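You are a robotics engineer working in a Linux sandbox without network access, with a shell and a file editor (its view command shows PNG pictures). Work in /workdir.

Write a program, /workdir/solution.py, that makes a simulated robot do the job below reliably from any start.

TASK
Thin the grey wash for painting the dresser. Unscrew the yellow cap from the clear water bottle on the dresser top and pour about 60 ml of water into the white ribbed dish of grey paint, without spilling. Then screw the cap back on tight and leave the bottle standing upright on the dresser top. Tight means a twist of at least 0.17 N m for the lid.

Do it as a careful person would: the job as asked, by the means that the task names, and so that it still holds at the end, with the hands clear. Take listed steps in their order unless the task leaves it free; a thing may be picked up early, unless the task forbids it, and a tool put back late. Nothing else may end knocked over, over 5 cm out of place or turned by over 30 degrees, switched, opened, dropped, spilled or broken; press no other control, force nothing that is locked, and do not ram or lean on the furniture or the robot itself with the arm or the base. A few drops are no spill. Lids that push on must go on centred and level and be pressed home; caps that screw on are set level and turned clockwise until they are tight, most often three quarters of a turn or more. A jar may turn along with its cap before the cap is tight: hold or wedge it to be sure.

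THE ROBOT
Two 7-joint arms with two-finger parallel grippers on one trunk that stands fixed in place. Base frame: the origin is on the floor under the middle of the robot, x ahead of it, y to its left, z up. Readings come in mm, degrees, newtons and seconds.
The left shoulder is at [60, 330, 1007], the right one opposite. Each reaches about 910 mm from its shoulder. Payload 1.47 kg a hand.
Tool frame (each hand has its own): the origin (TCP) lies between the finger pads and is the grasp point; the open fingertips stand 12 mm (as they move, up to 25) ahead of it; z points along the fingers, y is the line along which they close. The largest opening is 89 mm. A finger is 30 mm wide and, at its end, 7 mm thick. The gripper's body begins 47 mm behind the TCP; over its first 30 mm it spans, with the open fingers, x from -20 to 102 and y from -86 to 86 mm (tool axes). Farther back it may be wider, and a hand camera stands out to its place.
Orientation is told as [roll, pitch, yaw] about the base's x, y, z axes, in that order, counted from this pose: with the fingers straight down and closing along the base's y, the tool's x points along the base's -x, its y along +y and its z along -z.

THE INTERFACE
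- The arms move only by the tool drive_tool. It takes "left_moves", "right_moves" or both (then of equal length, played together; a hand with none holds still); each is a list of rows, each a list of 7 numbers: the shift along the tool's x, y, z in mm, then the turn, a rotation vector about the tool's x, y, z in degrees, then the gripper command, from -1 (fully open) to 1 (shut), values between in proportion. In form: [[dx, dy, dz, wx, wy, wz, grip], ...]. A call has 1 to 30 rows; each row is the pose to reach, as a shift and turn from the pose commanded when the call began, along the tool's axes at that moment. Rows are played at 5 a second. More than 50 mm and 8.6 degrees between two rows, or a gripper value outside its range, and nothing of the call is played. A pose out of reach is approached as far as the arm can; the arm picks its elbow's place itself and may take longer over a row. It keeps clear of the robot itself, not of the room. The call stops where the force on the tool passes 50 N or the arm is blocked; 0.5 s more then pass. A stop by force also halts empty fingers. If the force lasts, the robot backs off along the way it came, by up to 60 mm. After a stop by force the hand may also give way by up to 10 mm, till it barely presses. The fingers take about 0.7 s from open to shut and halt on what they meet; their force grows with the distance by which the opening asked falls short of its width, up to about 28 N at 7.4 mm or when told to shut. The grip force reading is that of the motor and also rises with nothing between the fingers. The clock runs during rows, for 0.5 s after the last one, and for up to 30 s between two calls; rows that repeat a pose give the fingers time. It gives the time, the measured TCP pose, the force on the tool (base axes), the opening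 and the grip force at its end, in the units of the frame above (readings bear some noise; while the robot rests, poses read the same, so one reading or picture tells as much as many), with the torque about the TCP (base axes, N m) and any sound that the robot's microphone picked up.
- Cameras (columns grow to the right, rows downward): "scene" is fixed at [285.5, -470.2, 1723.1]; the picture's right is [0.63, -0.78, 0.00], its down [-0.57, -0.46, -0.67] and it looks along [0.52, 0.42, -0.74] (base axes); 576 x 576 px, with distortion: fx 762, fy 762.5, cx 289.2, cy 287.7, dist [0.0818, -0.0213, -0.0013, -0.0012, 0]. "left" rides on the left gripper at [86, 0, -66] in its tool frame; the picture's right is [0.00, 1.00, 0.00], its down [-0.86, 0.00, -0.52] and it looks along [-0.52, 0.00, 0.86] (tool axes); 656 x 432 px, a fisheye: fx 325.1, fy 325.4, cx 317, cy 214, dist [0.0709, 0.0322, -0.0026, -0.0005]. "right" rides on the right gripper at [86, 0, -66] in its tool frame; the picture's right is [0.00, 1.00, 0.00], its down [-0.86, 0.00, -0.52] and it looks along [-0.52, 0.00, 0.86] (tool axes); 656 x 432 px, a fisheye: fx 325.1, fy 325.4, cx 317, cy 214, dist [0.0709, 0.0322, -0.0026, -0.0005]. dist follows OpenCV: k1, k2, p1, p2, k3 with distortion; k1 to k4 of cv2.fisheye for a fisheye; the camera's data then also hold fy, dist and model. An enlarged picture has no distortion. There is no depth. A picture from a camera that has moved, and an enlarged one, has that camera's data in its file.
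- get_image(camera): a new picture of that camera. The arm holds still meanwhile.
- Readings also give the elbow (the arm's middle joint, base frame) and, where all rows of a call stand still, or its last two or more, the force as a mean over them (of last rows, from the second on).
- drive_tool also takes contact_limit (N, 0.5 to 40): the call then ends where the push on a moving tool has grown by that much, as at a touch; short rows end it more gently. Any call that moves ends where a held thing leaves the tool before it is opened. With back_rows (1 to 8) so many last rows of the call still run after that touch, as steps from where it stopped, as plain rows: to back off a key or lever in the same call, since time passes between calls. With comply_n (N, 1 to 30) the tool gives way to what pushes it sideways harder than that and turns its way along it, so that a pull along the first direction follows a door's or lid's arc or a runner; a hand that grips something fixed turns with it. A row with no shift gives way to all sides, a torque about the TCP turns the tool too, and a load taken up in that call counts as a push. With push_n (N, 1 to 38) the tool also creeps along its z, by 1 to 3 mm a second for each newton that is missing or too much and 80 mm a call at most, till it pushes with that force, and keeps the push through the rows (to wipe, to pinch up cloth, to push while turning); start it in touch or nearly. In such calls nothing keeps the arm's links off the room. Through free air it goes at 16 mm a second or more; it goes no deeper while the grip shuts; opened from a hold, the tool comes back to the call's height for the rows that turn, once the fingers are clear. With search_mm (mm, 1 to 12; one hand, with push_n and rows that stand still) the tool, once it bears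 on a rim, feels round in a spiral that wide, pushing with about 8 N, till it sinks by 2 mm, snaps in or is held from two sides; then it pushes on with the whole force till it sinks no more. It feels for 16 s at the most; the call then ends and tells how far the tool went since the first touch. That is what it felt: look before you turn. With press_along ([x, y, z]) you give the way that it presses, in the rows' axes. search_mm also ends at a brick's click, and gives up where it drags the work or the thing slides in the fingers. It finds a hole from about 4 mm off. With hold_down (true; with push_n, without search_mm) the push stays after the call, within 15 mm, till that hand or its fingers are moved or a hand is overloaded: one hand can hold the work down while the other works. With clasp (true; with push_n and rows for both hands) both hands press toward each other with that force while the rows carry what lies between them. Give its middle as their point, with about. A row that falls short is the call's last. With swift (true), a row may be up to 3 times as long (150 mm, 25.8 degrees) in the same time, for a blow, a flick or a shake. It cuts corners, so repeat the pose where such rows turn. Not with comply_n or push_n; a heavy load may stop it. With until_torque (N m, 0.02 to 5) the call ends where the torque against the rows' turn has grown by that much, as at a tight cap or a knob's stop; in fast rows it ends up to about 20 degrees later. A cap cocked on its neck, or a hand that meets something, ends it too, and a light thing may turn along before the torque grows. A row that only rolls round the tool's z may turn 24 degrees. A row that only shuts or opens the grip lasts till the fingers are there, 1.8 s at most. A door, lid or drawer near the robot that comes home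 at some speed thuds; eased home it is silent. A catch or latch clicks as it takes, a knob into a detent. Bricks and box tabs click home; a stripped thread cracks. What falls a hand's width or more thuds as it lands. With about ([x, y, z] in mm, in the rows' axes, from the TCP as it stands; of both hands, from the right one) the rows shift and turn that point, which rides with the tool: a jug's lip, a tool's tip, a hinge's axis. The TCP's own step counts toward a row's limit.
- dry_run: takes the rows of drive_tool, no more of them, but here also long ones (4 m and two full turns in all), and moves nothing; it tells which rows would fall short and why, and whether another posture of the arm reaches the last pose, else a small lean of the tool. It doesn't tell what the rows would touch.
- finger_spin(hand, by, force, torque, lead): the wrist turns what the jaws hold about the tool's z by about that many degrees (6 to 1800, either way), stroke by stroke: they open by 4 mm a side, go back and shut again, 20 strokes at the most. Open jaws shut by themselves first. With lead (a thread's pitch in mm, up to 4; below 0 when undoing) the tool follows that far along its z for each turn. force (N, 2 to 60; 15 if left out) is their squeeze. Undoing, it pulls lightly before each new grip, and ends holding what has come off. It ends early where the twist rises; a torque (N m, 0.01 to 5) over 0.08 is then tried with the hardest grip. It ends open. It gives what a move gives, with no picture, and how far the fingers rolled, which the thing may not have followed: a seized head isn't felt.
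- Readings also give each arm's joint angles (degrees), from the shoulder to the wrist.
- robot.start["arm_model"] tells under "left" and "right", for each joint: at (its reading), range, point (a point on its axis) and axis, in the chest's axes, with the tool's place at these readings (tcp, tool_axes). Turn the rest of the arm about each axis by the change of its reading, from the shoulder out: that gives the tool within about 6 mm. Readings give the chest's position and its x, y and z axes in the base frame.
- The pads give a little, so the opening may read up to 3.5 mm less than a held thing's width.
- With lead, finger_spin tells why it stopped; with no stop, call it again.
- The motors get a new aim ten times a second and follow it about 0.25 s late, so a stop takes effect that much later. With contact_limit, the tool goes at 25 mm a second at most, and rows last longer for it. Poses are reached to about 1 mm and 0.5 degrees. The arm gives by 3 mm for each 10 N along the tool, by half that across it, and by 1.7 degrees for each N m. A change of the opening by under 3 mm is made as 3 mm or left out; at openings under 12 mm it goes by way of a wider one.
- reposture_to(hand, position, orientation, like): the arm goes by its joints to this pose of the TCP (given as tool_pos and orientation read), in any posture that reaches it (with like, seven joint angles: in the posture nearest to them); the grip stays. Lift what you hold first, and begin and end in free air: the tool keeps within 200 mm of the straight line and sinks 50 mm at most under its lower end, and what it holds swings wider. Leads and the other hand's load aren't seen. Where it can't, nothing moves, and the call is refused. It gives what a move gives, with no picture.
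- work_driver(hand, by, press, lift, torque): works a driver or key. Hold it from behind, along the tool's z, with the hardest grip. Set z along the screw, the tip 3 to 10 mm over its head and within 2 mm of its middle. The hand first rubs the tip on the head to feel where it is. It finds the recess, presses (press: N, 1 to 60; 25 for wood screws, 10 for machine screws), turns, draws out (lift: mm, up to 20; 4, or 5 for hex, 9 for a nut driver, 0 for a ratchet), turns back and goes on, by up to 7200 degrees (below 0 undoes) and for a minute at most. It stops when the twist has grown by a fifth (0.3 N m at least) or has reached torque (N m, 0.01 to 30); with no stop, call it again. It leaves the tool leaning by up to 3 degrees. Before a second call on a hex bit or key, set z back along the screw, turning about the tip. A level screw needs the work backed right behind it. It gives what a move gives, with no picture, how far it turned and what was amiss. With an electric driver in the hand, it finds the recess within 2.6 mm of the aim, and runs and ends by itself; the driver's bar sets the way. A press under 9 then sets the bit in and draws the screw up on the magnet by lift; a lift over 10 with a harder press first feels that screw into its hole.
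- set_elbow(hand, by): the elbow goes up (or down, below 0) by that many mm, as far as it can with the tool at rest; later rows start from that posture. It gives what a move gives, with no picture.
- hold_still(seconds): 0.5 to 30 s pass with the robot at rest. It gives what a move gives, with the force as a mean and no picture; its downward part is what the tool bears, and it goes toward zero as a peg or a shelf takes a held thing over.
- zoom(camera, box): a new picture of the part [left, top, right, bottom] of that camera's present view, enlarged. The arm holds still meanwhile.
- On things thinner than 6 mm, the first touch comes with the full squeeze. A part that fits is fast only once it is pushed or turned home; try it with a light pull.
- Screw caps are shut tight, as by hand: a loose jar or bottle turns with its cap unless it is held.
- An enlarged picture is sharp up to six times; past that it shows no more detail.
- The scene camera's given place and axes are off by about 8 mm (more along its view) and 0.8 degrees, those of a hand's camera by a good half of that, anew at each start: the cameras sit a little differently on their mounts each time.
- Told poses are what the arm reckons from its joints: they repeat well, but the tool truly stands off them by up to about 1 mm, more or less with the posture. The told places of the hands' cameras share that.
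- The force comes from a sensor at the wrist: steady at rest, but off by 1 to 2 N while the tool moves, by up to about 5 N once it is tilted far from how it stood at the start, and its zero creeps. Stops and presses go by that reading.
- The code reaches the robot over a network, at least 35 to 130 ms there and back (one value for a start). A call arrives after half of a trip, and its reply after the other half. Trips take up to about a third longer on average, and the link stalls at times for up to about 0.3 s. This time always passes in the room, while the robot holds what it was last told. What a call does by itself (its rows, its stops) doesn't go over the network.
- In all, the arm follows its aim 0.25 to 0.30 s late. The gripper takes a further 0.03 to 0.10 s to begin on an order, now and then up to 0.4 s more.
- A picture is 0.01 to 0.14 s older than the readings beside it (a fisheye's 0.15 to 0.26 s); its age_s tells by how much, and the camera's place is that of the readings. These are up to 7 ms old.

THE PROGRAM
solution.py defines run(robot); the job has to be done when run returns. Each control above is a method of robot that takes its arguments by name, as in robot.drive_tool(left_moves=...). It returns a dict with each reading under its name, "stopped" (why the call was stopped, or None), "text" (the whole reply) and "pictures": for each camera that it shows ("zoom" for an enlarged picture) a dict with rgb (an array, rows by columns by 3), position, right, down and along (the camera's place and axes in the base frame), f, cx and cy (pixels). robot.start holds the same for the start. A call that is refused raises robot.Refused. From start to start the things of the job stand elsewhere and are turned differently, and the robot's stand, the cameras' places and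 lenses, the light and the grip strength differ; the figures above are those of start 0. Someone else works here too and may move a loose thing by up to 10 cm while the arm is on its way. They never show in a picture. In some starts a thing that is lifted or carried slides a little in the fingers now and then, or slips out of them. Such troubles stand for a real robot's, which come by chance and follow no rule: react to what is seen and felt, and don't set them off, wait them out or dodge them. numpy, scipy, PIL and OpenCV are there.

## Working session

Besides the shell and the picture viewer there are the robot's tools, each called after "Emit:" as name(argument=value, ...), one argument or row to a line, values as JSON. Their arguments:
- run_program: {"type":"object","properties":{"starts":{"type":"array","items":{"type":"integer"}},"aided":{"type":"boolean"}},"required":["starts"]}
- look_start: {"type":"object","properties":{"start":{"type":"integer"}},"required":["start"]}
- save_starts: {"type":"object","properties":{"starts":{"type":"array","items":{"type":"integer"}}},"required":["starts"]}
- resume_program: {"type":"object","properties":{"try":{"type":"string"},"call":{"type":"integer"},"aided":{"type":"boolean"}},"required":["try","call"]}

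Start 0 reads:
clock: 0.0
left_tool_pos: [318.6, 31.7, 1176.4]
left_orientation: [0.0, 0.1, 0.0]
left_force: [0.0, 0.0, 0.0]
left_wrist_torque: [0.0, 0.0, 0.0]
left_width: 88.9
left_finger_force: 0.2
left_joint angles: [41.9, -12.4, 5.9, 95.3, 1.3, 97.1, -132.2]
left_elbow: [46.9, 334.0, 1304.2]
right_tool_pos: [333.3, -204.4, 1241.2]
right_orientation: [0.0, 0.0, 0.0]
right_force: [0.0, 0.0, 0.0]
right_wrist_torque: [0.0, 0.0, 0.0]
right_width: 88.9
right_finger_force: 0.1
right_joint angles: [70.7, -28.6, -26.7, 92.8, -13.5, 112.7, -138.5]
right_elbow: [49.0, -431.2, 1287.0]
chest position: [0.0, -0.1, 1007.0]
chest axes: [[1.0, 0.0, 0.0], [0.0, 1.0, 0.0], [0.0, 0.0, 1.0]]
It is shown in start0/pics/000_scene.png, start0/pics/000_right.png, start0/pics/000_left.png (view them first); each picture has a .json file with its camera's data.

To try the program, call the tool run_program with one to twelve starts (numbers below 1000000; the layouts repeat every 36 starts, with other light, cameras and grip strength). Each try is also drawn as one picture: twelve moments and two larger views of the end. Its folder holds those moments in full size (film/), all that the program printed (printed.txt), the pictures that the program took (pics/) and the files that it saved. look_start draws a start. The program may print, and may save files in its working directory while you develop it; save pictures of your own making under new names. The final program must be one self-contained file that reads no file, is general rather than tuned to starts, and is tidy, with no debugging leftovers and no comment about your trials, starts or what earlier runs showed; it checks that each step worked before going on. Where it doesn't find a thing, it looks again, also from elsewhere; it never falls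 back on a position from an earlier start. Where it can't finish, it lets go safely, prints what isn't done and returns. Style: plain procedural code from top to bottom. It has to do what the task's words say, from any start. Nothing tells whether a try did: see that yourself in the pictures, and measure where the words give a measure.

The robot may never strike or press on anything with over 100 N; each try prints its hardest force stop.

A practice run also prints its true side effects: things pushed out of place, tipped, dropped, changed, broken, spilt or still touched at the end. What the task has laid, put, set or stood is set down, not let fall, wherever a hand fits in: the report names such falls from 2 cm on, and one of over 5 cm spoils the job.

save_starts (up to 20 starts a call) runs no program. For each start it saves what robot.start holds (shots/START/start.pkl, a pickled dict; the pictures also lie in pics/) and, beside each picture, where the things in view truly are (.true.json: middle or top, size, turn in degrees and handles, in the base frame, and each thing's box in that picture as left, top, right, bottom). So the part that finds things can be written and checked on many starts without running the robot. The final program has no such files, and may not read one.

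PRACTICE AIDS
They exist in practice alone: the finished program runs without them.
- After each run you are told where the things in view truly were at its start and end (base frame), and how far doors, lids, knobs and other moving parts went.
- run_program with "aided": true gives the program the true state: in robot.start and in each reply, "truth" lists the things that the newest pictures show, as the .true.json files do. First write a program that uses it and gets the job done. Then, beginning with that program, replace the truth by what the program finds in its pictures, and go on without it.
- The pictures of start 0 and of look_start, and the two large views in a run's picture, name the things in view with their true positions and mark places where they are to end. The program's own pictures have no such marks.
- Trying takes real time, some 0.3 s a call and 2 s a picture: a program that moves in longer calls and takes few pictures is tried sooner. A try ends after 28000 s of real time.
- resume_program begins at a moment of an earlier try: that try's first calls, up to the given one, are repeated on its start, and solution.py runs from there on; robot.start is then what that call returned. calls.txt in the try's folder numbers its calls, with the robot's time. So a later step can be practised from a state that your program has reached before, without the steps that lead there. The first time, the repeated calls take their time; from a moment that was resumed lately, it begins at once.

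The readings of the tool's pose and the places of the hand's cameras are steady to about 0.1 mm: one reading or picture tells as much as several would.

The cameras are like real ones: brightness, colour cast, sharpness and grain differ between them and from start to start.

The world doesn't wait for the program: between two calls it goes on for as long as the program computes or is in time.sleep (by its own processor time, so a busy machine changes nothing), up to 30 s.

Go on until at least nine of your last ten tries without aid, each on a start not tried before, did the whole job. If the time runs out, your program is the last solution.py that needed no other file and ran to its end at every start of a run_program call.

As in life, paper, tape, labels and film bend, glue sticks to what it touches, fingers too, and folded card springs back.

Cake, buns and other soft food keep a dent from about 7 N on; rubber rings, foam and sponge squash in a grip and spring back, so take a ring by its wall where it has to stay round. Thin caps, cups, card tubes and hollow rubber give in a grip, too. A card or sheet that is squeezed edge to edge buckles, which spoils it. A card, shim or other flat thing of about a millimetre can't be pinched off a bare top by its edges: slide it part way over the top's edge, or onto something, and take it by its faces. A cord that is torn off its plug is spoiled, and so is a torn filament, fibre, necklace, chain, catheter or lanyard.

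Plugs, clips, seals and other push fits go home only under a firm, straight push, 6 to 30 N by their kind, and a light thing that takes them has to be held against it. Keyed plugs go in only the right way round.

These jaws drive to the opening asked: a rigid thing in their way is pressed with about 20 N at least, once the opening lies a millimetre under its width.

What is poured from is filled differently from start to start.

```bash
cd /workdir; ls -laR . | head -50; for f in start0/pics/*.json; do echo $f; cat $f; echo; done; nproc; free -g; python3 -c "import cv2, scipy, numpy; print(cv2.__version__, scipy.__version__, numpy.__version__)"
```

```text
.:
total 16
drwxr-xr-x  4 agent agent 4096 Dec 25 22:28 .
drwxr-xr-x 22 root  root  4096 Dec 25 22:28 ..
drwxr-xr-x  2 agent agent 4096 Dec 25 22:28 pics
drwxr-xr-x  3 agent agent 4096 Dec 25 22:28 start0

./pics:
total 8
drwxr-xr-x 2 agent agent 4096 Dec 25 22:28 .
drwxr-xr-x 4 agent agent 4096 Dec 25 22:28 ..

./start0:
total 12
drwxr-xr-x 3 agent agent 4096 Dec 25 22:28 .
drwxr-xr-x 4 agent agent 4096 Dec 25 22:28 ..
drwxr-xr-x 2 agent agent 4096 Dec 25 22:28 pics

./start0/pics:
total 1056
drwxr-xr-x 2 agent agent   4096 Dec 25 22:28 .
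drwxr-xr-x 3 agent agent   4096 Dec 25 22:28 ..
-rw-r--r-- 1 agent agent    267 Jan  1  1970 000_left.json
-rw-r--r-- 1 agent agent 297885 Jan  1  1970 000_left.png
-rw-r--r-- 1 agent agent    271 Jan  1  1970 000_right.json
-rw-r--r-- 1 agent agent 322943 Jan  1  1970 000_right.png
-rw-r--r-- 1 agent agent    274 Jan  1  1970 000_scene.json
-rw-r--r-- 1 agent agent 437561 Jan  1  1970 000_scene.png
start0/pics/000_left.json
{"position": [232.5, 31.7, 1243.5], "right": [0.0022, 1.0, 0.0012], "down": [0.8559, -0.0025, 0.5171], "along": [0.5171, -0.0, -0.8559], "f": 325.1, "cx": 317.0, "cy": 214.0, "fy": 325.4, "dist": [0.0709, 0.0322, -0.0026, -0.0005], "model": "fisheye", "age_s": 0.208}
start0/pics/000_right.json
{"position": [246.5, -204.6, 1307.2], "right": [0.0007, 1.0, 0.0005], "down": [0.8556, -0.0009, 0.5177], "along": [0.5176, 0.0001, -0.8556], "f": 325.1, "cx": 317.0, "cy": 214.0, "fy": 325.4, "dist": [0.0709, 0.0322, -0.0026, -0.0005], "model": "fisheye", "age_s": 0.216}
start0/pics/000_scene.json
{"position": [285.5, -470.2, 1723.1], "right": [0.6287, -0.7777, 0.0], "down": [-0.5739, -0.464, -0.6748], "along": [0.5248, 0.4243, -0.738], "f": 762.0, "cx": 289.2, "cy": 287.7, "fy": 762.5, "dist": [0.0818, -0.0213, -0.0013, -0.0012, 0], "model": "radial", "age_s": 0.07}
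2
               total        used        free      shared  buff/cache   available
Mem:               3           0           3           0           0           3
Swap:              0           0           0
4.12.0 1.16.1 2.3.5
```

View /workdir/start0/pics/000_scene.png

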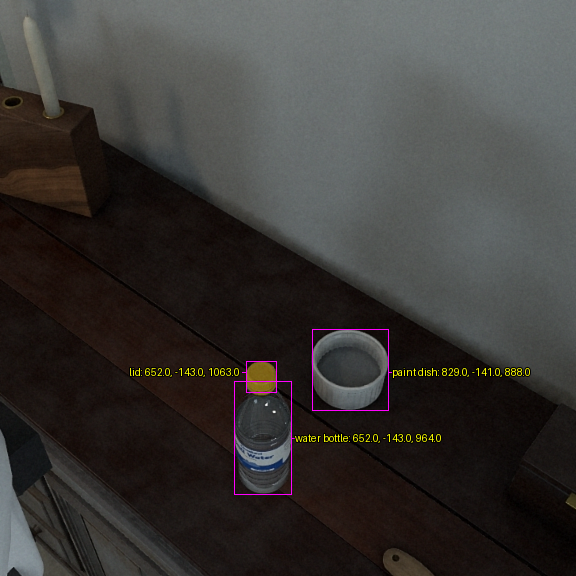

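View /workdir/start0/pics/000_right.png

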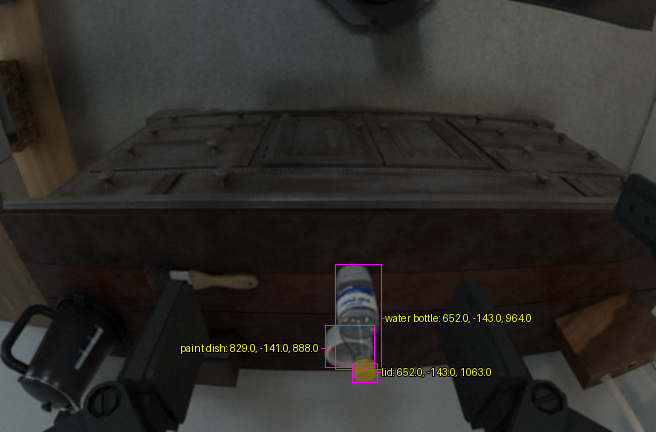

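View /workdir/start0/pics/000_left.png

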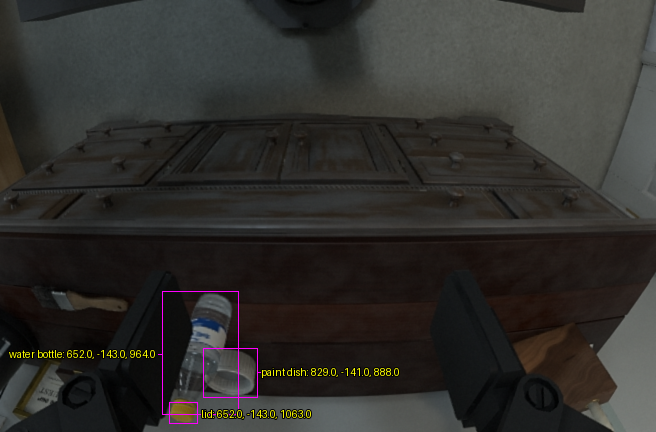

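Emit:
save_starts(
  starts=[0,1,2,3,4,5,6,7,8,9,10,11,12,13,14,15,16,17,18,19],
)

```text
shots/0: start.pkl, pics/000_scene.true.json, pics/000_right.true.json, pics/000_left.true.json
shots/1: start.pkl, pics/000_scene.true.json, pics/000_right.true.json, pics/000_left.true.json
shots/2: start.pkl, pics/000_scene.true.json, pics/000_right.true.json, pics/000_left.true.json
shots/3: start.pkl, pics/000_scene.true.json, pics/000_right.true.json, pics/000_left.true.json
shots/4: start.pkl, pics/000_scene.true.json, pics/000_right.true.json, pics/000_left.true.json
shots/5: start.pkl, pics/000_scene.true.json, pics/000_right.true.json, pics/000_left.true.json
shots/6: start.pkl, pics/000_scene.true.json, pics/000_right.true.json, pics/000_left.true.json
shots/7: start.pkl, pics/000_scene.true.json, pics/000_right.true.json, pics/000_left.true.json
shots/8: start.pkl, pics/000_scene.true.json, pics/000_right.true.json, pics/000_left.true.json
shots/9: start.pkl, pics/000_scene.true.json, pics/000_right.true.json, pics/000_left.true.json
shots/10: start.pkl, pics/000_scene.true.json, pics/000_right.true.json, pics/000_left.true.json
shots/11: start.pkl, pics/000_scene.true.json, pics/000_right.true.json, pics/000_left.true.json
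shots/12: start.pkl, pics/000_scene.true.json, pics/000_right.true.json, pics/000_left.true.json
shots/13: start.pkl, pics/000_scene.true.json, pics/000_right.true.json, pics/000_left.true.json
shots/14: start.pkl, pics/000_scene.true.json, pics/000_right.true.json, pics/000_left.true.json
shots/15: start.pkl, pics/000_scene.true.json, pics/000_right.true.json, pics/000_left.true.json
shots/16: start.pkl, pics/000_scene.true.json, pics/000_right.true.json, pics/000_left.true.json
shots/17: start.pkl, pics/000_scene.true.json, pics/000_right.true.json, pics/000_left.true.json
shots/18: start.pkl, pics/000_scene.true.json, pics/000_right.true.json, pics/000_left.true.json
shots/19: start.pkl, pics/000_scene.true.json, pics/000_right.true.json, pics/000_left.true.json
```

Emit:
save_starts(
  starts=[20,21,22,23,24,25,26,27,28,29,30,31,32,33,34,35],
)

```text
shots/20: start.pkl, pics/000_scene.true.json, pics/000_right.true.json, pics/000_left.true.json
shots/21: start.pkl, pics/000_scene.true.json, pics/000_right.true.json, pics/000_left.true.json
shots/22: start.pkl, pics/000_scene.true.json, pics/000_right.true.json, pics/000_left.true.json
shots/23: start.pkl, pics/000_scene.true.json, pics/000_right.true.json, pics/000_left.true.json
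shots/24: start.pkl, pics/000_scene.true.json, pics/000_right.true.json, pics/000_left.true.json
shots/25: start.pkl, pics/000_scene.true.json, pics/000_right.true.json, pics/000_left.true.json
shots/26: start.pkl, pics/000_scene.true.json, pics/000_right.true.json, pics/000_left.true.json
shots/27: start.pkl, pics/000_scene.true.json, pics/000_right.true.json, pics/000_left.true.json
shots/28: start.pkl, pics/000_scene.true.json, pics/000_right.true.json, pics/000_left.true.json
shots/29: start.pkl, pics/000_scene.true.json, pics/000_right.true.json, pics/000_left.true.json
shots/30: start.pkl, pics/000_scene.true.json, pics/000_right.true.json, pics/000_left.true.json
shots/31: start.pkl, pics/000_scene.true.json, pics/000_right.true.json, pics/000_left.true.json
shots/32: start.pkl, pics/000_scene.true.json, pics/000_right.true.json, pics/000_left.true.json
shots/33: start.pkl, pics/000_scene.true.json, pics/000_right.true.json, pics/000_left.true.json
shots/34: start.pkl, pics/000_scene.true.json, pics/000_right.true.json, pics/000_left.true.json
shots/35: start.pkl, pics/000_scene.true.json, pics/000_right.true.json, pics/000_left.true.json
```

```bash
cd /workdir; ls -R shots/0; for f in shots/0/pics/*.true.json; do echo $f; cat $f; echo; done; python3 -c "
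import pickle,pprint
s=pickle.load(open('shots/0/start.pkl','rb'))
for k,v in s.items():
    if k=='pictures':
        for c,p in v.items(): print(c,{a:(b.shape if a=='rgb' else b) for a,b in p.items()})
    else: print(k, v)
"
```

```text
shots/0:
pics
start.pkl

shots/0/pics:
000_left.json
000_left.png
000_left.true.json
000_right.json
000_right.png
000_right.true.json
000_scene.json
000_scene.png
000_scene.true.json
shots/0/pics/000_left.true.json
{"time_s": 0.0, "things": [{"name": "water bottle", "centre": [652.0, -143.0, 964.0], "size": [64.0, 64.0, 203.0], "yaw": -75.0, "tilt": 0, "foot_top_z": [863.0, 1066.0], "box": [162, 291, 238, 414]}, {"name": "paint dish", "centre": [829.0, -141.0, 888.0], "size": [100.0, 98.0, 50.0], "yaw": -178.0, "tilt": 0, "foot_top_z": [863.0, 913.0], "box": [203, 348, 257, 397]}, {"name": "lid", "centre": [652.0, -143.0, 1063.0], "size": [32.0, 32.0, 13.0], "yaw": -75.0, "tilt": 0, "foot_top_z": [1056.0, 1069.0], "box": [169, 402, 197, 423]}]}
shots/0/pics/000_right.true.json
{"time_s": 0.0, "things": [{"name": "water bottle", "centre": [652.0, -143.0, 964.0], "size": [64.0, 64.0, 203.0], "yaw": -75.0, "tilt": 0, "foot_top_z": [863.0, 1066.0], "box": [335, 264, 381, 369]}, {"name": "paint dish", "centre": [829.0, -141.0, 888.0], "size": [100.0, 98.0, 50.0], "yaw": -178.0, "tilt": 0, "foot_top_z": [863.0, 913.0], "box": [325, 325, 374, 367]}, {"name": "lid", "centre": [652.0, -143.0, 1063.0], "size": [32.0, 32.0, 13.0], "yaw": -75.0, "tilt": 0, "foot_top_z": [1056.0, 1069.0], "box": [352, 363, 377, 382]}]}
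shots/0/pics/000_scene.true.json
{"time_s": 0.0, "things": [{"name": "water bottle", "centre": [652.0, -143.0, 964.0], "size": [64.0, 64.0, 203.0], "yaw": -75.0, "tilt": 0, "foot_top_z": [863.0, 1066.0], "box": [234, 381, 291, 494]}, {"name": "paint dish", "centre": [829.0, -141.0, 888.0], "size": [100.0, 98.0, 50.0], "yaw": -178.0, "tilt": 0, "foot_top_z": [863.0, 913.0], "box": [312, 329, 388, 410]}, {"name": "lid", "centre": [652.0, -143.0, 1063.0], "size": [32.0, 32.0, 13.0], "yaw": -75.0, "tilt": 0, "foot_top_z": [1056.0, 1069.0], "box": [246, 361, 276, 392]}]}
stopped None
text clock: 0.0
left_tool_pos: [318.6, 31.7, 1176.4]
left_orientation: [0.0, 0.1, 0.0]
left_force: [0.0, 0.0, 0.0]
left_wrist_torque: [0.0, 0.0, 0.0]
left_width: 88.9
left_finger_force: 0.2
left_joint angles: [41.9, -12.4, 5.9, 95.3, 1.3, 97.1, -132.2]
left_elbow: [46.9, 334.0, 1304.2]
right_tool_pos: [333.3, -204.4, 1241.2]
right_orientation: [0.0, 0.0, 0.0]
right_force: [0.0, 0.0, 0.0]
right_wrist_torque: [0.0, 0.0, 0.0]
right_width: 88.9
right_finger_force: 0.1
right_joint angles: [70.7, -28.6, -26.7, 92.8, -13.5, 112.7, -138.5]
right_elbow: [49.0, -431.2, 1287.0]
chest position: [0.0, -0.1, 1007.0]
chest axes: [[1.0, 0.0, 0.0], [0.0, 1.0, 0.0], [0.0, 0.0, 1.0]]
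clock 0.0
left_tool_pos [318.6, 31.7, 1176.4]
left_orientation [0.0, 0.1, 0.0]
left_force [0.0, 0.0, 0.0]
left_wrist_torque [0.0, 0.0, 0.0]
left_width 88.9
left_finger_force 0.2
left_joint angles [41.9, -12.4, 5.9, 95.3, 1.3, 97.1, -132.2]
left_elbow [46.9, 334.0, 1304.2]
right_tool_pos [333.3, -204.4, 1241.2]
right_orientation [0.0, 0.0, 0.0]
right_force [0.0, 0.0, 0.0]
right_wrist_torque [0.0, 0.0, 0.0]
right_width 88.9
right_finger_force 0.1
right_joint angles [70.7, -28.6, -26.7, 92.8, -13.5, 112.7, -138.5]
right_elbow [49.0, -431.2, 1287.0]
chest position [0.0, -0.1, 1007.0]
chest axes [[1.0, 0.0, 0.0], [0.0, 1.0, 0.0], [0.0, 0.0, 1.0]]
scene {'position': array([ 285.5, -470.2, 1723.1]), 'right': array([ 0.6287, -0.7777,  0.    ]), 'down': array([-0.5739, -0.464 , -0.6748]), 'along': array([ 0.5248,  0.4243, -0.738 ]), 'f': 762.0, 'cx': 289.2, 'cy': 287.7, 'fy': 762.5, 'dist': array([ 0.0818, -0.0213, -0.0013, -0.0012,  0.    ]), 'model': 'radial', 'age_s': 0.07, 'rgb': (576, 576, 3)}
right {'position': array([ 246.5, -204.6, 1307.2]), 'right': array([7.e-04, 1.e+00, 5.e-04]), 'down': array([ 0.8556, -0.0009,  0.5177]), 'along': array([ 5.176e-01,  1.000e-04, -8.556e-01]), 'f': 325.1, 'cx': 317.0, 'cy': 214.0, 'fy': 325.4, 'dist': array([ 0.0709,  0.0322, -0.0026, -0.0005]), 'model': 'fisheye', 'age_s': 0.216, 'rgb': (432, 656, 3)}
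left {'position': array([ 232.5,   31.7, 1243.5]), 'right': array([0.0022, 1.    , 0.0012]), 'down': array([ 0.8559, -0.0025,  0.5171]), 'along': array([ 0.5171, -0.    , -0.8559]), 'f': 325.1, 'cx': 317.0, 'cy': 214.0, 'fy': 325.4, 'dist': array([ 0.0709,  0.0322, -0.0026, -0.0005]), 'model': 'fisheye', 'age_s': 0.208, 'rgb': (432, 656, 3)}
arm_model {'left': {'at': [41.93, -12.45, 5.9, 95.33, 1.31, 97.11, -132.18], 'range': [[-175.0, 175.0], [-116.0, 118.0], [-175.0, 175.0], [-3.0, 181.0], [-175.0, 175.0], [-95.0, 178.0], [-175.0, 175.0]], 'point': [[60.0, 330.0, 0.0], [60.0, 330.0, 0.0], [13.0, 372.2, 286.1], [47.3, 334.1, 297.4], [267.8, 88.0, 416.4], [267.8, 88.0, 416.4], [318.7, 31.7, 319.3]], 'axis': [[0.0, 0.0, -1.0], [0.6682, 0.744, 0.0], [0.1604, -0.144, -0.9765], [0.7394, 0.6729, 0.0222], [-0.666, 0.7358, -0.1229], [0.7414, 0.671, -0.0005], [0.0009, -0.0003, 1.0]], 'slides': [False, False, False, False, False, False, False], 'tcp': [318.5, 31.7, 169.5], 'tool_axes': [[-1.0, 0.0006, 0.0009], [0.0006, 1.0, 0.0003], [-0.0009, 0.0003, -1.0]]}, 'right': {'at': [70.66, -28.64, -26.73, 92.78, -13.55, 112.66, -138.53], 'range': [[-175.0, 175.0], [-116.0, 118.0], [-175.0, 175.0], [-3.0, 181.0], [-175.0, 175.0], [-95.0, 178.0], [-175.0, 175.0]], 'point': [[60.0, -330.0, 0.0], [60.0, -330.0, 0.0], [13.5, -462.5, 257.2], [49.4, -431.5, 279.6], [276.3, -254.7, 481.0], [276.3, -254.7, 481.0], [333.3, -204.4, 384.0]], 'axis': [[0.0, 0.0, 1.0], [-0.9436, 0.3312, 0.0], [-0.1587, -0.4522, 0.8777], [-0.712, 0.6683, 0.2156], [0.6909, 0.6119, 0.385], [-0.6628, 0.7488, -0.0006], [0.0002, -0.0007, -1.0]], 'slides': [False, False, False, False, False, False, False], 'tcp': [333.3, -204.5, 234.2], 'tool_axes': [[-1.0, -0.0008, -0.0002], [-0.0008, 1.0, -0.0007], [0.0002, -0.0007, -1.0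]]}}
```

```bash
cd /workdir; cat > survey.py <<'E'
import pickle,json,numpy as np
from PIL import Image, ImageDraw
ims=[]
for i in range(36):
    s=pickle.load(open(f'shots/{i}/start.pkl','rb'))
    T={}
    seen={}
    for c in ['scene','left','right']:
        for t in json.load(open(f'shots/{i}/pics/000_{c}.true.json'))['things']:
            T[t['name']]=t; seen.setdefault(t['name'],[]).append(c[0])
    print(i,' | '.join(f"{n[:5]} {t['centre']} {t['size']} y{t['yaw']} {t['foot_top_z']} {''.join(seen[n])}" for n,t in T.items()), s['chest position'], s['left_tool_pos'], s['right_tool_pos'], s['scene']['position'])
    ims.append(s['scene']['rgb'])
for k in range(3):
    W=Image.new('RGB',(4*480,3*480))
    for j in range(12):
        im=Image.fromarray(ims[k*12+j]).resize((480,480))
        ImageDraw.Draw(im).text((5,5),str(k*12+j),fill=(255,255,0))
        W.paste(im,((j%4)*480,(j//4)*480))
    W.save(f'pics/sheet{k}.png')
E
python3 survey.py
```

```text
Traceback (most recent call last):
  File "/workdir/survey.py", line 11, in <module>
    print(i,' | '.join(f"{n[:5]} {t['centre']} {t['size']} y{t['yaw']} {t['foot_top_z']} {''.join(seen[n])}" for n,t in T.items()), s['chest position'], s['left_tool_pos'], s['right_tool_pos'], s['scene']['position'])
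                                                                                                                                                                                                  ~^^^^^^^^^
KeyError: 'scene'
```

```bash
cd /workdir; sed -i "s/s\['scene'\]/s['pictures']['scene']/g" survey.py; python3 survey.py
```

```text
0 water [652.0, -143.0, 964.0] [64.0, 64.0, 203.0] y-75.0 [863.0, 1066.0] slr | paint [829.0, -141.0, 888.0] [100.0, 98.0, 50.0] y-178.0 [863.0, 913.0] slr | lid [652.0, -143.0, 1063.0] [32.0, 32.0, 13.0] y-75.0 [1056.0, 1069.0] slr [0.0, -0.1, 1007.0] [318.6, 31.7, 1176.4] [333.3, -204.4, 1241.2] [ 285.5 -470.2 1723.1]
1 water [821.0, -13.0, 964.0] [64.0, 64.0, 203.0] y99.0 [863.0, 1066.0] slr | paint [644.0, 18.0, 888.0] [100.0, 98.0, 50.0] y49.0 [863.0, 913.0] slr [-0.1, 0.2, 1007.0] [358.5, 156.5, 1202.7] [350.5, -174.2, 1268.8] [ 738.5 -445.8 1741.1]
2 water [593.0, 273.0, 964.0] [64.0, 64.0, 203.0] y79.0 [863.0, 1066.0] slr | paint [883.0, 175.0, 888.0] [100.0, 98.0, 50.0] y154.0 [863.0, 913.0] slr | lid [593.0, 273.0, 1063.0] [32.0, 32.0, 13.0] y79.0 [1056.0, 1069.0] slr [-0.1, 0.1, 1006.8] [308.3, 241.8, 1257.2] [317.5, -41.7, 1176.8] [ 878.3  565.3 1745.2]
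3 water [713.0, -70.0, 964.0] [64.0, 64.0, 203.0] y89.0 [863.0, 1066.0] slr | paint [703.0, -217.0, 888.0] [100.0, 98.0, 50.0] y-6.0 [863.0, 913.0] slr | paint [509.0, -350.0, 871.0] [220.0, 51.0, 17.0] y-90.0 [863.0, 880.0] slr | lid [713.0, -70.0, 1063.0] [32.0, 32.0, 13.0] y89.0 [1056.0, 1069.0] slr [0.0, 0.1, 1007.1] [373.8, 113.7, 1210.1] [340.7, -192.9, 1207.1] [ 633.3 -676.1 1597.3]
4 water [554.0, 110.0, 964.0] [64.0, 64.0, 203.0] y-138.0 [863.0, 1066.0] slr | paint [582.0, -20.0, 888.0] [100.0, 98.0, 50.0] y-28.0 [863.0, 913.0] slr | lid [554.0, 110.0, 1063.0] [32.0, 32.0, 13.0] y-138.0 [1056.0, 1069.0] slr [-0.0, -0.1, 1007.0] [329.1, 211.7, 1197.4] [380.2, -93.9, 1222.8] [ 563.3  687.6 1471.3]
5 water [689.0, -61.0, 964.0] [64.0, 64.0, 203.0] y-55.0 [863.0, 1066.0] slr | paint [548.0, -13.0, 888.0] [100.0, 98.0, 50.0] y14.0 [863.0, 913.0] slr | lid [689.0, -61.0, 1063.0] [32.0, 32.0, 13.0] y-55.0 [1056.0, 1069.0] slr [-0.1, 0.0, 1006.9] [302.2, 106.9, 1262.1] [336.1, -200.8, 1282.8] [ 249.  -868.6 1779.7]
6 water [588.0, 388.0, 964.0] [64.0, 64.0, 203.0] y-88.0 [863.0, 1066.0] slr | paint [538.0, 151.0, 888.0] [100.0, 98.0, 50.0] y38.0 [863.0, 913.0] slr | lid [588.0, 388.0, 1063.0] [32.0, 32.0, 13.0] y-88.0 [1056.0, 1069.0] slr [-0.2, -0.0, 1007.0] [260.6, 292.5, 1266.1] [318.2, 43.4, 1176.7] [  21.8  703.1 1493.7]
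7 water [504.0, 386.0, 964.0] [64.0, 64.0, 203.0] y177.0 [863.0, 1066.0] slr | paint [722.0, 16.0, 888.0] [100.0, 98.0, 50.0] y69.0 [863.0, 913.0] slr | lid [504.0, 386.0, 1063.0] [32.0, 32.0, 13.0] y177.0 [1056.0, 1069.0] slr | paint [560.0, -125.0, 871.0] [220.0, 51.0, 17.0] y-90.0 [863.0, 880.0] slr [0.1, -0.0, 1007.0] [297.6, 389.9, 1305.3] [317.0, 48.6, 1176.8] [ 739.1 -421.1 1639.4]
8 water [583.0, 192.0, 964.0] [64.0, 64.0, 203.0] y21.0 [863.0, 1066.0] slr | paint [772.0, -43.0, 888.0] [100.0, 98.0, 50.0] y-132.0 [863.0, 913.0] slr | lid [583.0, 192.0, 1063.0] [32.0, 32.0, 13.0] y21.0 [1056.0, 1069.0] slr | paint [610.0, -160.0, 871.0] [220.0, 51.0, 17.0] y-90.0 [863.0, 880.0] slr [0.0, -0.0, 1006.9] [330.5, 210.1, 1241.5] [318.0, -38.7, 1176.8] [ 826.1 1039.  1666.5]
9 water [704.0, 145.0, 964.0] [64.0, 64.0, 203.0] y136.0 [863.0, 1066.0] slr | paint [741.0, -228.0, 888.0] [100.0, 98.0, 50.0] y40.0 [863.0, 913.0] slr | lid [704.0, 145.0, 1063.0] [32.0, 32.0, 13.0] y136.0 [1056.0, 1069.0] slr [0.0, -0.1, 1007.1] [293.7, 127.3, 1288.9] [378.5, -101.0, 1207.7] [ 800.8 -626.3 1668. ]
10 water [573.0, 229.0, 964.0] [64.0, 64.0, 203.0] y133.0 [863.0, 1066.0] slr | paint [540.0, -40.0, 888.0] [100.0, 98.0, 50.0] y123.0 [863.0, 913.0] slr | lid [573.0, 229.0, 1063.0] [32.0, 32.0, 13.0] y133.0 [1056.0, 1069.0] slr [0.1, -0.1, 1007.0] [293.1, 259.4, 1305.7] [319.3, -28.9, 1176.6] [ 689.2  468.5 1706.5]
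11 water [730.0, -48.0, 964.0] [64.0, 64.0, 203.0] y15.0 [863.0, 1066.0] slr | paint [562.0, 44.0, 888.0] [100.0, 98.0, 50.0] y116.0 [863.0, 913.0] slr | paint [516.0, -300.0, 871.0] [220.0, 51.0, 17.0] y-90.0 [863.0, 880.0] slr | lid [730.0, -48.0, 1063.0] [32.0, 32.0, 13.0] y15.0 [1056.0, 1069.0] slr [0.0, 0.0, 1007.1] [297.2, 120.3, 1283.1] [346.4, -182.5, 1200.8] [ 704.1 -670.2 1503.2]
12 water [734.0, -7.0, 964.0] [64.0, 64.0, 203.0] y-135.0 [863.0, 1066.0] slr | paint [534.0, 150.0, 888.0] [100.0, 98.0, 50.0] y135.0 [863.0, 913.0] slr | lid [734.0, -7.0, 1063.0] [32.0, 32.0, 13.0] y-135.0 [1056.0, 1069.0] slr [0.0, 0.1, 1007.0] [345.4, 183.3, 1266.9] [371.8, -122.8, 1244.9] [ 334.2  461.7 1682.9]
13 water [471.0, 223.0, 964.0] [64.0, 64.0, 203.0] y89.0 [863.0, 1066.0] slr | paint [650.0, -148.0, 888.0] [100.0, 98.0, 50.0] y178.0 [863.0, 913.0] slr | lid [471.0, 223.0, 1063.0] [32.0, 32.0, 13.0] y89.0 [1056.0, 1069.0] slr [0.0, -0.0, 1007.1] [312.5, 235.8, 1198.7] [319.3, -28.0, 1210.8] [ 597.5  684.7 1573.9]
14 water [524.0, 146.0, 964.0] [64.0, 64.0, 203.0] y69.0 [863.0, 1066.0] slr | paint [744.0, -69.0, 888.0] [100.0, 98.0, 50.0] y59.0 [863.0, 913.0] slr | lid [524.0, 146.0, 1063.0] [32.0, 32.0, 13.0] y69.0 [1056.0, 1069.0] slr [-0.0, -0.1, 1006.9] [328.2, 213.4, 1231.8] [301.6, -106.1, 1262.0] [   89.  -1000.9  1352.4]
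15 water [631.0, 324.0, 964.0] [64.0, 64.0, 203.0] y54.0 [863.0, 1066.0] slr | paint [648.0, 134.0, 888.0] [100.0, 98.0, 50.0] y82.0 [863.0, 913.0] slr | lid [631.0, 324.0, 1063.0] [32.0, 32.0, 13.0] y54.0 [1056.0, 1069.0] slr [-0.0, 0.2, 1007.2] [285.7, 268.1, 1279.6] [319.8, 20.4, 1177.0] [ 818.3 -252.4 1602.8]
16 water [578.0, 403.0, 964.0] [64.0, 64.0, 203.0] y-37.0 [863.0, 1066.0] slr | paint [666.0, 166.0, 888.0] [100.0, 98.0, 50.0] y148.0 [863.0, 913.0] slr | lid [578.0, 403.0, 1063.0] [32.0, 32.0, 13.0] y-37.0 [1056.0, 1069.0] slr [-0.1, 0.1, 1007.1] [271.1, 282.5, 1256.6] [318.9, 37.2, 1177.0] [ 643.4 -404.1 1499.7]
17 water [614.0, 362.0, 964.0] [64.0, 64.0, 203.0] y-72.0 [863.0, 1066.0] slr | paint [736.0, 31.0, 888.0] [100.0, 98.0, 50.0] y-148.0 [863.0, 913.0] slr | lid [614.0, 362.0, 1063.0] [32.0, 32.0, 13.0] y-72.0 [1056.0, 1069.0] slr [-0.0, -0.1, 1007.0] [291.9, 359.1, 1286.8] [319.1, -24.9, 1176.7] [-213.6  955.4 1521.3]
18 water [744.0, 348.0, 964.0] [64.0, 64.0, 203.0] y89.0 [863.0, 1066.0] slr | paint [767.0, -74.0, 888.0] [100.0, 98.0, 50.0] y-148.0 [863.0, 913.0] slr [-0.0, 0.0, 1006.9] [319.8, 333.9, 1218.1] [318.8, -27.1, 1177.3] [ 531.2  771.  1650.2]
19 water [740.0, 102.0, 964.0] [64.0, 64.0, 203.0] y12.0 [863.0, 1066.0] slr | paint [699.0, -54.0, 888.0] [100.0, 98.0, 50.0] y-107.0 [863.0, 913.0] slr [0.2, 0.2, 1007.0] [277.5, 159.4, 1285.1] [295.9, -121.5, 1277.9] [ 800.   384.8 1734.9]
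20 water [687.0, 123.0, 964.0] [64.0, 64.0, 203.0] y173.0 [863.0, 1066.0] slr | paint [585.0, -72.0, 888.0] [100.0, 98.0, 50.0] y-126.0 [863.0, 913.0] slr | lid [687.0, 123.0, 1063.0] [32.0, 32.0, 13.0] y173.0 [1056.0, 1069.0] slr [0.1, 0.0, 1007.0] [354.9, 165.9, 1225.1] [368.3, -133.4, 1237.3] [ 774.7  571.  1499.4]
21 water [696.0, 238.0, 964.0] [64.0, 64.0, 203.0] y54.0 [863.0, 1066.0] slr | paint [772.0, -237.0, 888.0] [100.0, 98.0, 50.0] y-104.0 [863.0, 913.0] slr | lid [696.0, 238.0, 1063.0] [32.0, 32.0, 13.0] y54.0 [1056.0, 1069.0] slr [-0.2, 0.1, 1007.0] [328.7, 212.7, 1215.8] [375.9, -110.1, 1237.2] [ 499.4  634.8 1679.9]
22 water [842.0, 47.0, 964.0] [64.0, 64.0, 203.0] y94.0 [863.0, 1066.0] slr | paint [809.0, -186.0, 888.0] [100.0, 98.0, 50.0] y-133.0 [863.0, 913.0] slr | paint [610.0, -310.0, 871.0] [220.0, 51.0, 17.0] y-90.0 [863.0, 880.0] slr [-0.0, 0.0, 1007.0] [283.9, 147.6, 1301.2] [349.3, -176.4, 1209.8] [ 738.2 -542.4 1780.5]
23 water [678.0, 35.0, 964.0] [64.0, 64.0, 203.0] y-87.0 [863.0, 1066.0] slr | paint [785.0, 72.0, 888.0] [100.0, 98.0, 50.0] y-175.0 [863.0, 913.0] slr | lid [678.0, 35.0, 1063.0] [32.0, 32.0, 13.0] y-88.0 [1056.0, 1069.0] slr [0.2, 0.1, 1007.2] [354.2, 167.7, 1265.6] [367.5, -135.2, 1231.7] [ 278.4 -437.3 1635.4]
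24 water [505.0, 359.0, 964.0] [64.0, 64.0, 203.0] y-46.0 [863.0, 1066.0] slr | paint [747.0, -33.0, 888.0] [100.0, 98.0, 50.0] y-4.0 [863.0, 913.0] slr | lid [505.0, 359.0, 1063.0] [32.0, 32.0, 13.0] y-46.0 [1056.0, 1069.0] slr [-0.1, -0.0, 1007.0] [339.7, 395.3, 1269.2] [320.1, -12.1, 1237.0] [ 528.3 -353.8 1775.5]
25 water [554.0, 47.0, 964.0] [64.0, 64.0, 203.0] y86.0 [863.0, 1066.0] slr | paint [886.0, -238.0, 888.0] [100.0, 98.0, 50.0] y-9.0 [863.0, 913.0] slr | lid [554.0, 47.0, 1063.0] [32.0, 32.0, 13.0] y86.0 [1056.0, 1069.0] slr [-0.1, -0.2, 1007.0] [297.4, 120.9, 1303.2] [282.5, -151.3, 1303.1] [ 817.2 -750.9 1631.1]
26 water [595.0, 247.0, 964.0] [64.0, 64.0, 203.0] y144.0 [863.0, 1066.0] slr | paint [828.0, -14.0, 888.0] [100.0, 98.0, 50.0] y60.0 [863.0, 913.0] slr | lid [595.0, 247.0, 1063.0] [32.0, 32.0, 13.0] y144.0 [1056.0, 1069.0] slr [0.0, 0.0, 1007.1] [305.1, 245.5, 1256.8] [314.6, -59.7, 1250.2] [ 666.  -576.7 1583.4]
27 water [667.0, 269.0, 964.0] [64.0, 64.0, 203.0] y103.0 [863.0, 1066.0] slr | paint [867.0, -92.0, 888.0] [100.0, 98.0, 50.0] y137.0 [863.0, 913.0] slr | lid [667.0, 269.0, 1063.0] [32.0, 32.0, 13.0] y103.0 [1056.0, 1069.0] slr [-0.0, -0.1, 1007.0] [294.3, 259.4, 1271.3] [379.9, -95.5, 1218.8] [ 825.   653.  1730.4]
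28 water [633.0, 247.0, 964.0] [64.0, 64.0, 203.0] y-144.0 [863.0, 1066.0] slr | paint [778.0, 52.0, 888.0] [100.0, 98.0, 50.0] y65.0 [863.0, 913.0] slr | lid [633.0, 247.0, 1063.0] [32.0, 32.0, 13.0] y-144.0 [1056.0, 1069.0] slr [0.0, -0.3, 1006.8] [285.1, 268.0, 1222.5] [318.9, -32.6, 1227.4] [ 461.7  701.  1661.7]
29 water [565.0, 132.0, 964.0] [64.0, 64.0, 203.0] y106.0 [863.0, 1066.0] slr | paint [724.0, -51.0, 888.0] [100.0, 98.0, 50.0] y-45.0 [863.0, 913.0] slr | lid [565.0, 132.0, 1063.0] [32.0, 32.0, 13.0] y106.0 [1056.0, 1069.0] slr | paint [510.0, -300.0, 871.0] [220.0, 51.0, 17.0] y-90.0 [863.0, 880.0] slr [0.0, 0.2, 1006.8] [321.5, 223.8, 1260.2] [370.4, -126.4, 1219.5] [ 704.   727.8 1474.4]
30 water [552.0, 166.0, 964.0] [64.0, 64.0, 203.0] y-160.0 [863.0, 1066.0] slr | paint [840.0, -208.0, 888.0] [100.0, 98.0, 50.0] y-110.0 [863.0, 913.0] slr | lid [552.0, 166.0, 1063.0] [32.0, 32.0, 13.0] y-160.0 [1056.0, 1069.0] slr [0.0, 0.1, 1007.2] [288.0, 140.5, 1274.4] [367.4, -134.5, 1215.4] [ 636.9  787.5 2008.5]
31 water [546.0, 252.0, 964.0] [64.0, 64.0, 203.0] y-123.0 [863.0, 1066.0] slr | paint [563.0, 108.0, 888.0] [100.0, 98.0, 50.0] y95.0 [863.0, 913.0] slr | lid [546.0, 252.0, 1063.0] [32.0, 32.0, 13.0] y-123.0 [1056.0, 1069.0] slr | paint [560.0, -189.0, 871.0] [220.0, 51.0, 17.0] y-90.0 [863.0, 880.0] slr [0.0, 0.1, 1007.0] [301.1, 250.3, 1242.4] [320.0, 13.7, 1177.0] [  51.1  561.8 1510.6]
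32 water [555.0, 334.0, 964.0] [64.0, 64.0, 203.0] y4.0 [863.0, 1066.0] slr | paint [550.0, 196.0, 888.0] [100.0, 98.0, 50.0] y5.0 [863.0, 913.0] slr | lid [555.0, 334.0, 1063.0] [32.0, 32.0, 13.0] y4.0 [1056.0, 1069.0] slr | paint [610.0, -115.0, 871.0] [220.0, 51.0, 17.0] y-90.0 [863.0, 880.0] slr [-0.1, 0.1, 1007.0] [310.3, 396.8, 1226.3] [319.7, 26.2, 1176.3] [ 487.6 -336.9 1546.6]
33 water [659.0, -173.0, 964.0] [64.0, 64.0, 203.0] y147.0 [863.0, 1066.0] slr | paint [788.0, -275.0, 888.0] [100.0, 98.0, 50.0] y-24.0 [863.0, 913.0] slr | lid [659.0, -173.0, 1063.0] [32.0, 32.0, 13.0] y147.0 [1056.0, 1069.0] slr [0.1, -0.0, 1007.0] [320.2, 6.7, 1242.2] [316.9, -230.3, 1264.4] [ 617.5 -797.9 1610.5]
34 water [598.0, 130.0, 964.0] [64.0, 64.0, 203.0] y-51.0 [863.0, 1066.0] slr | paint [761.0, 22.0, 888.0] [100.0, 98.0, 50.0] y44.0 [863.0, 913.0] slr | lid [598.0, 130.0, 1063.0] [32.0, 32.0, 13.0] y-51.0 [1056.0, 1069.0] slr | paint [560.0, -130.0, 871.0] [220.0, 51.0, 17.0] y-90.0 [863.0, 880.0] slr [0.2, 0.0, 1006.9] [349.0, 177.4, 1225.9] [458.4, -65.6, 1196.8] [ 388.5 -857.  1707.2]
35 water [817.0, -118.0, 964.0] [64.0, 64.0, 203.0] y-8.0 [863.0, 1066.0] slr | paint [512.0, -83.0, 888.0] [100.0, 98.0, 50.0] y-95.0 [863.0, 913.0] slr [-0.0, 0.1, 1007.2] [369.0, 130.7, 1238.6] [349.9, -175.6, 1224.0] [  444.1 -2605.9  1625.9]
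```

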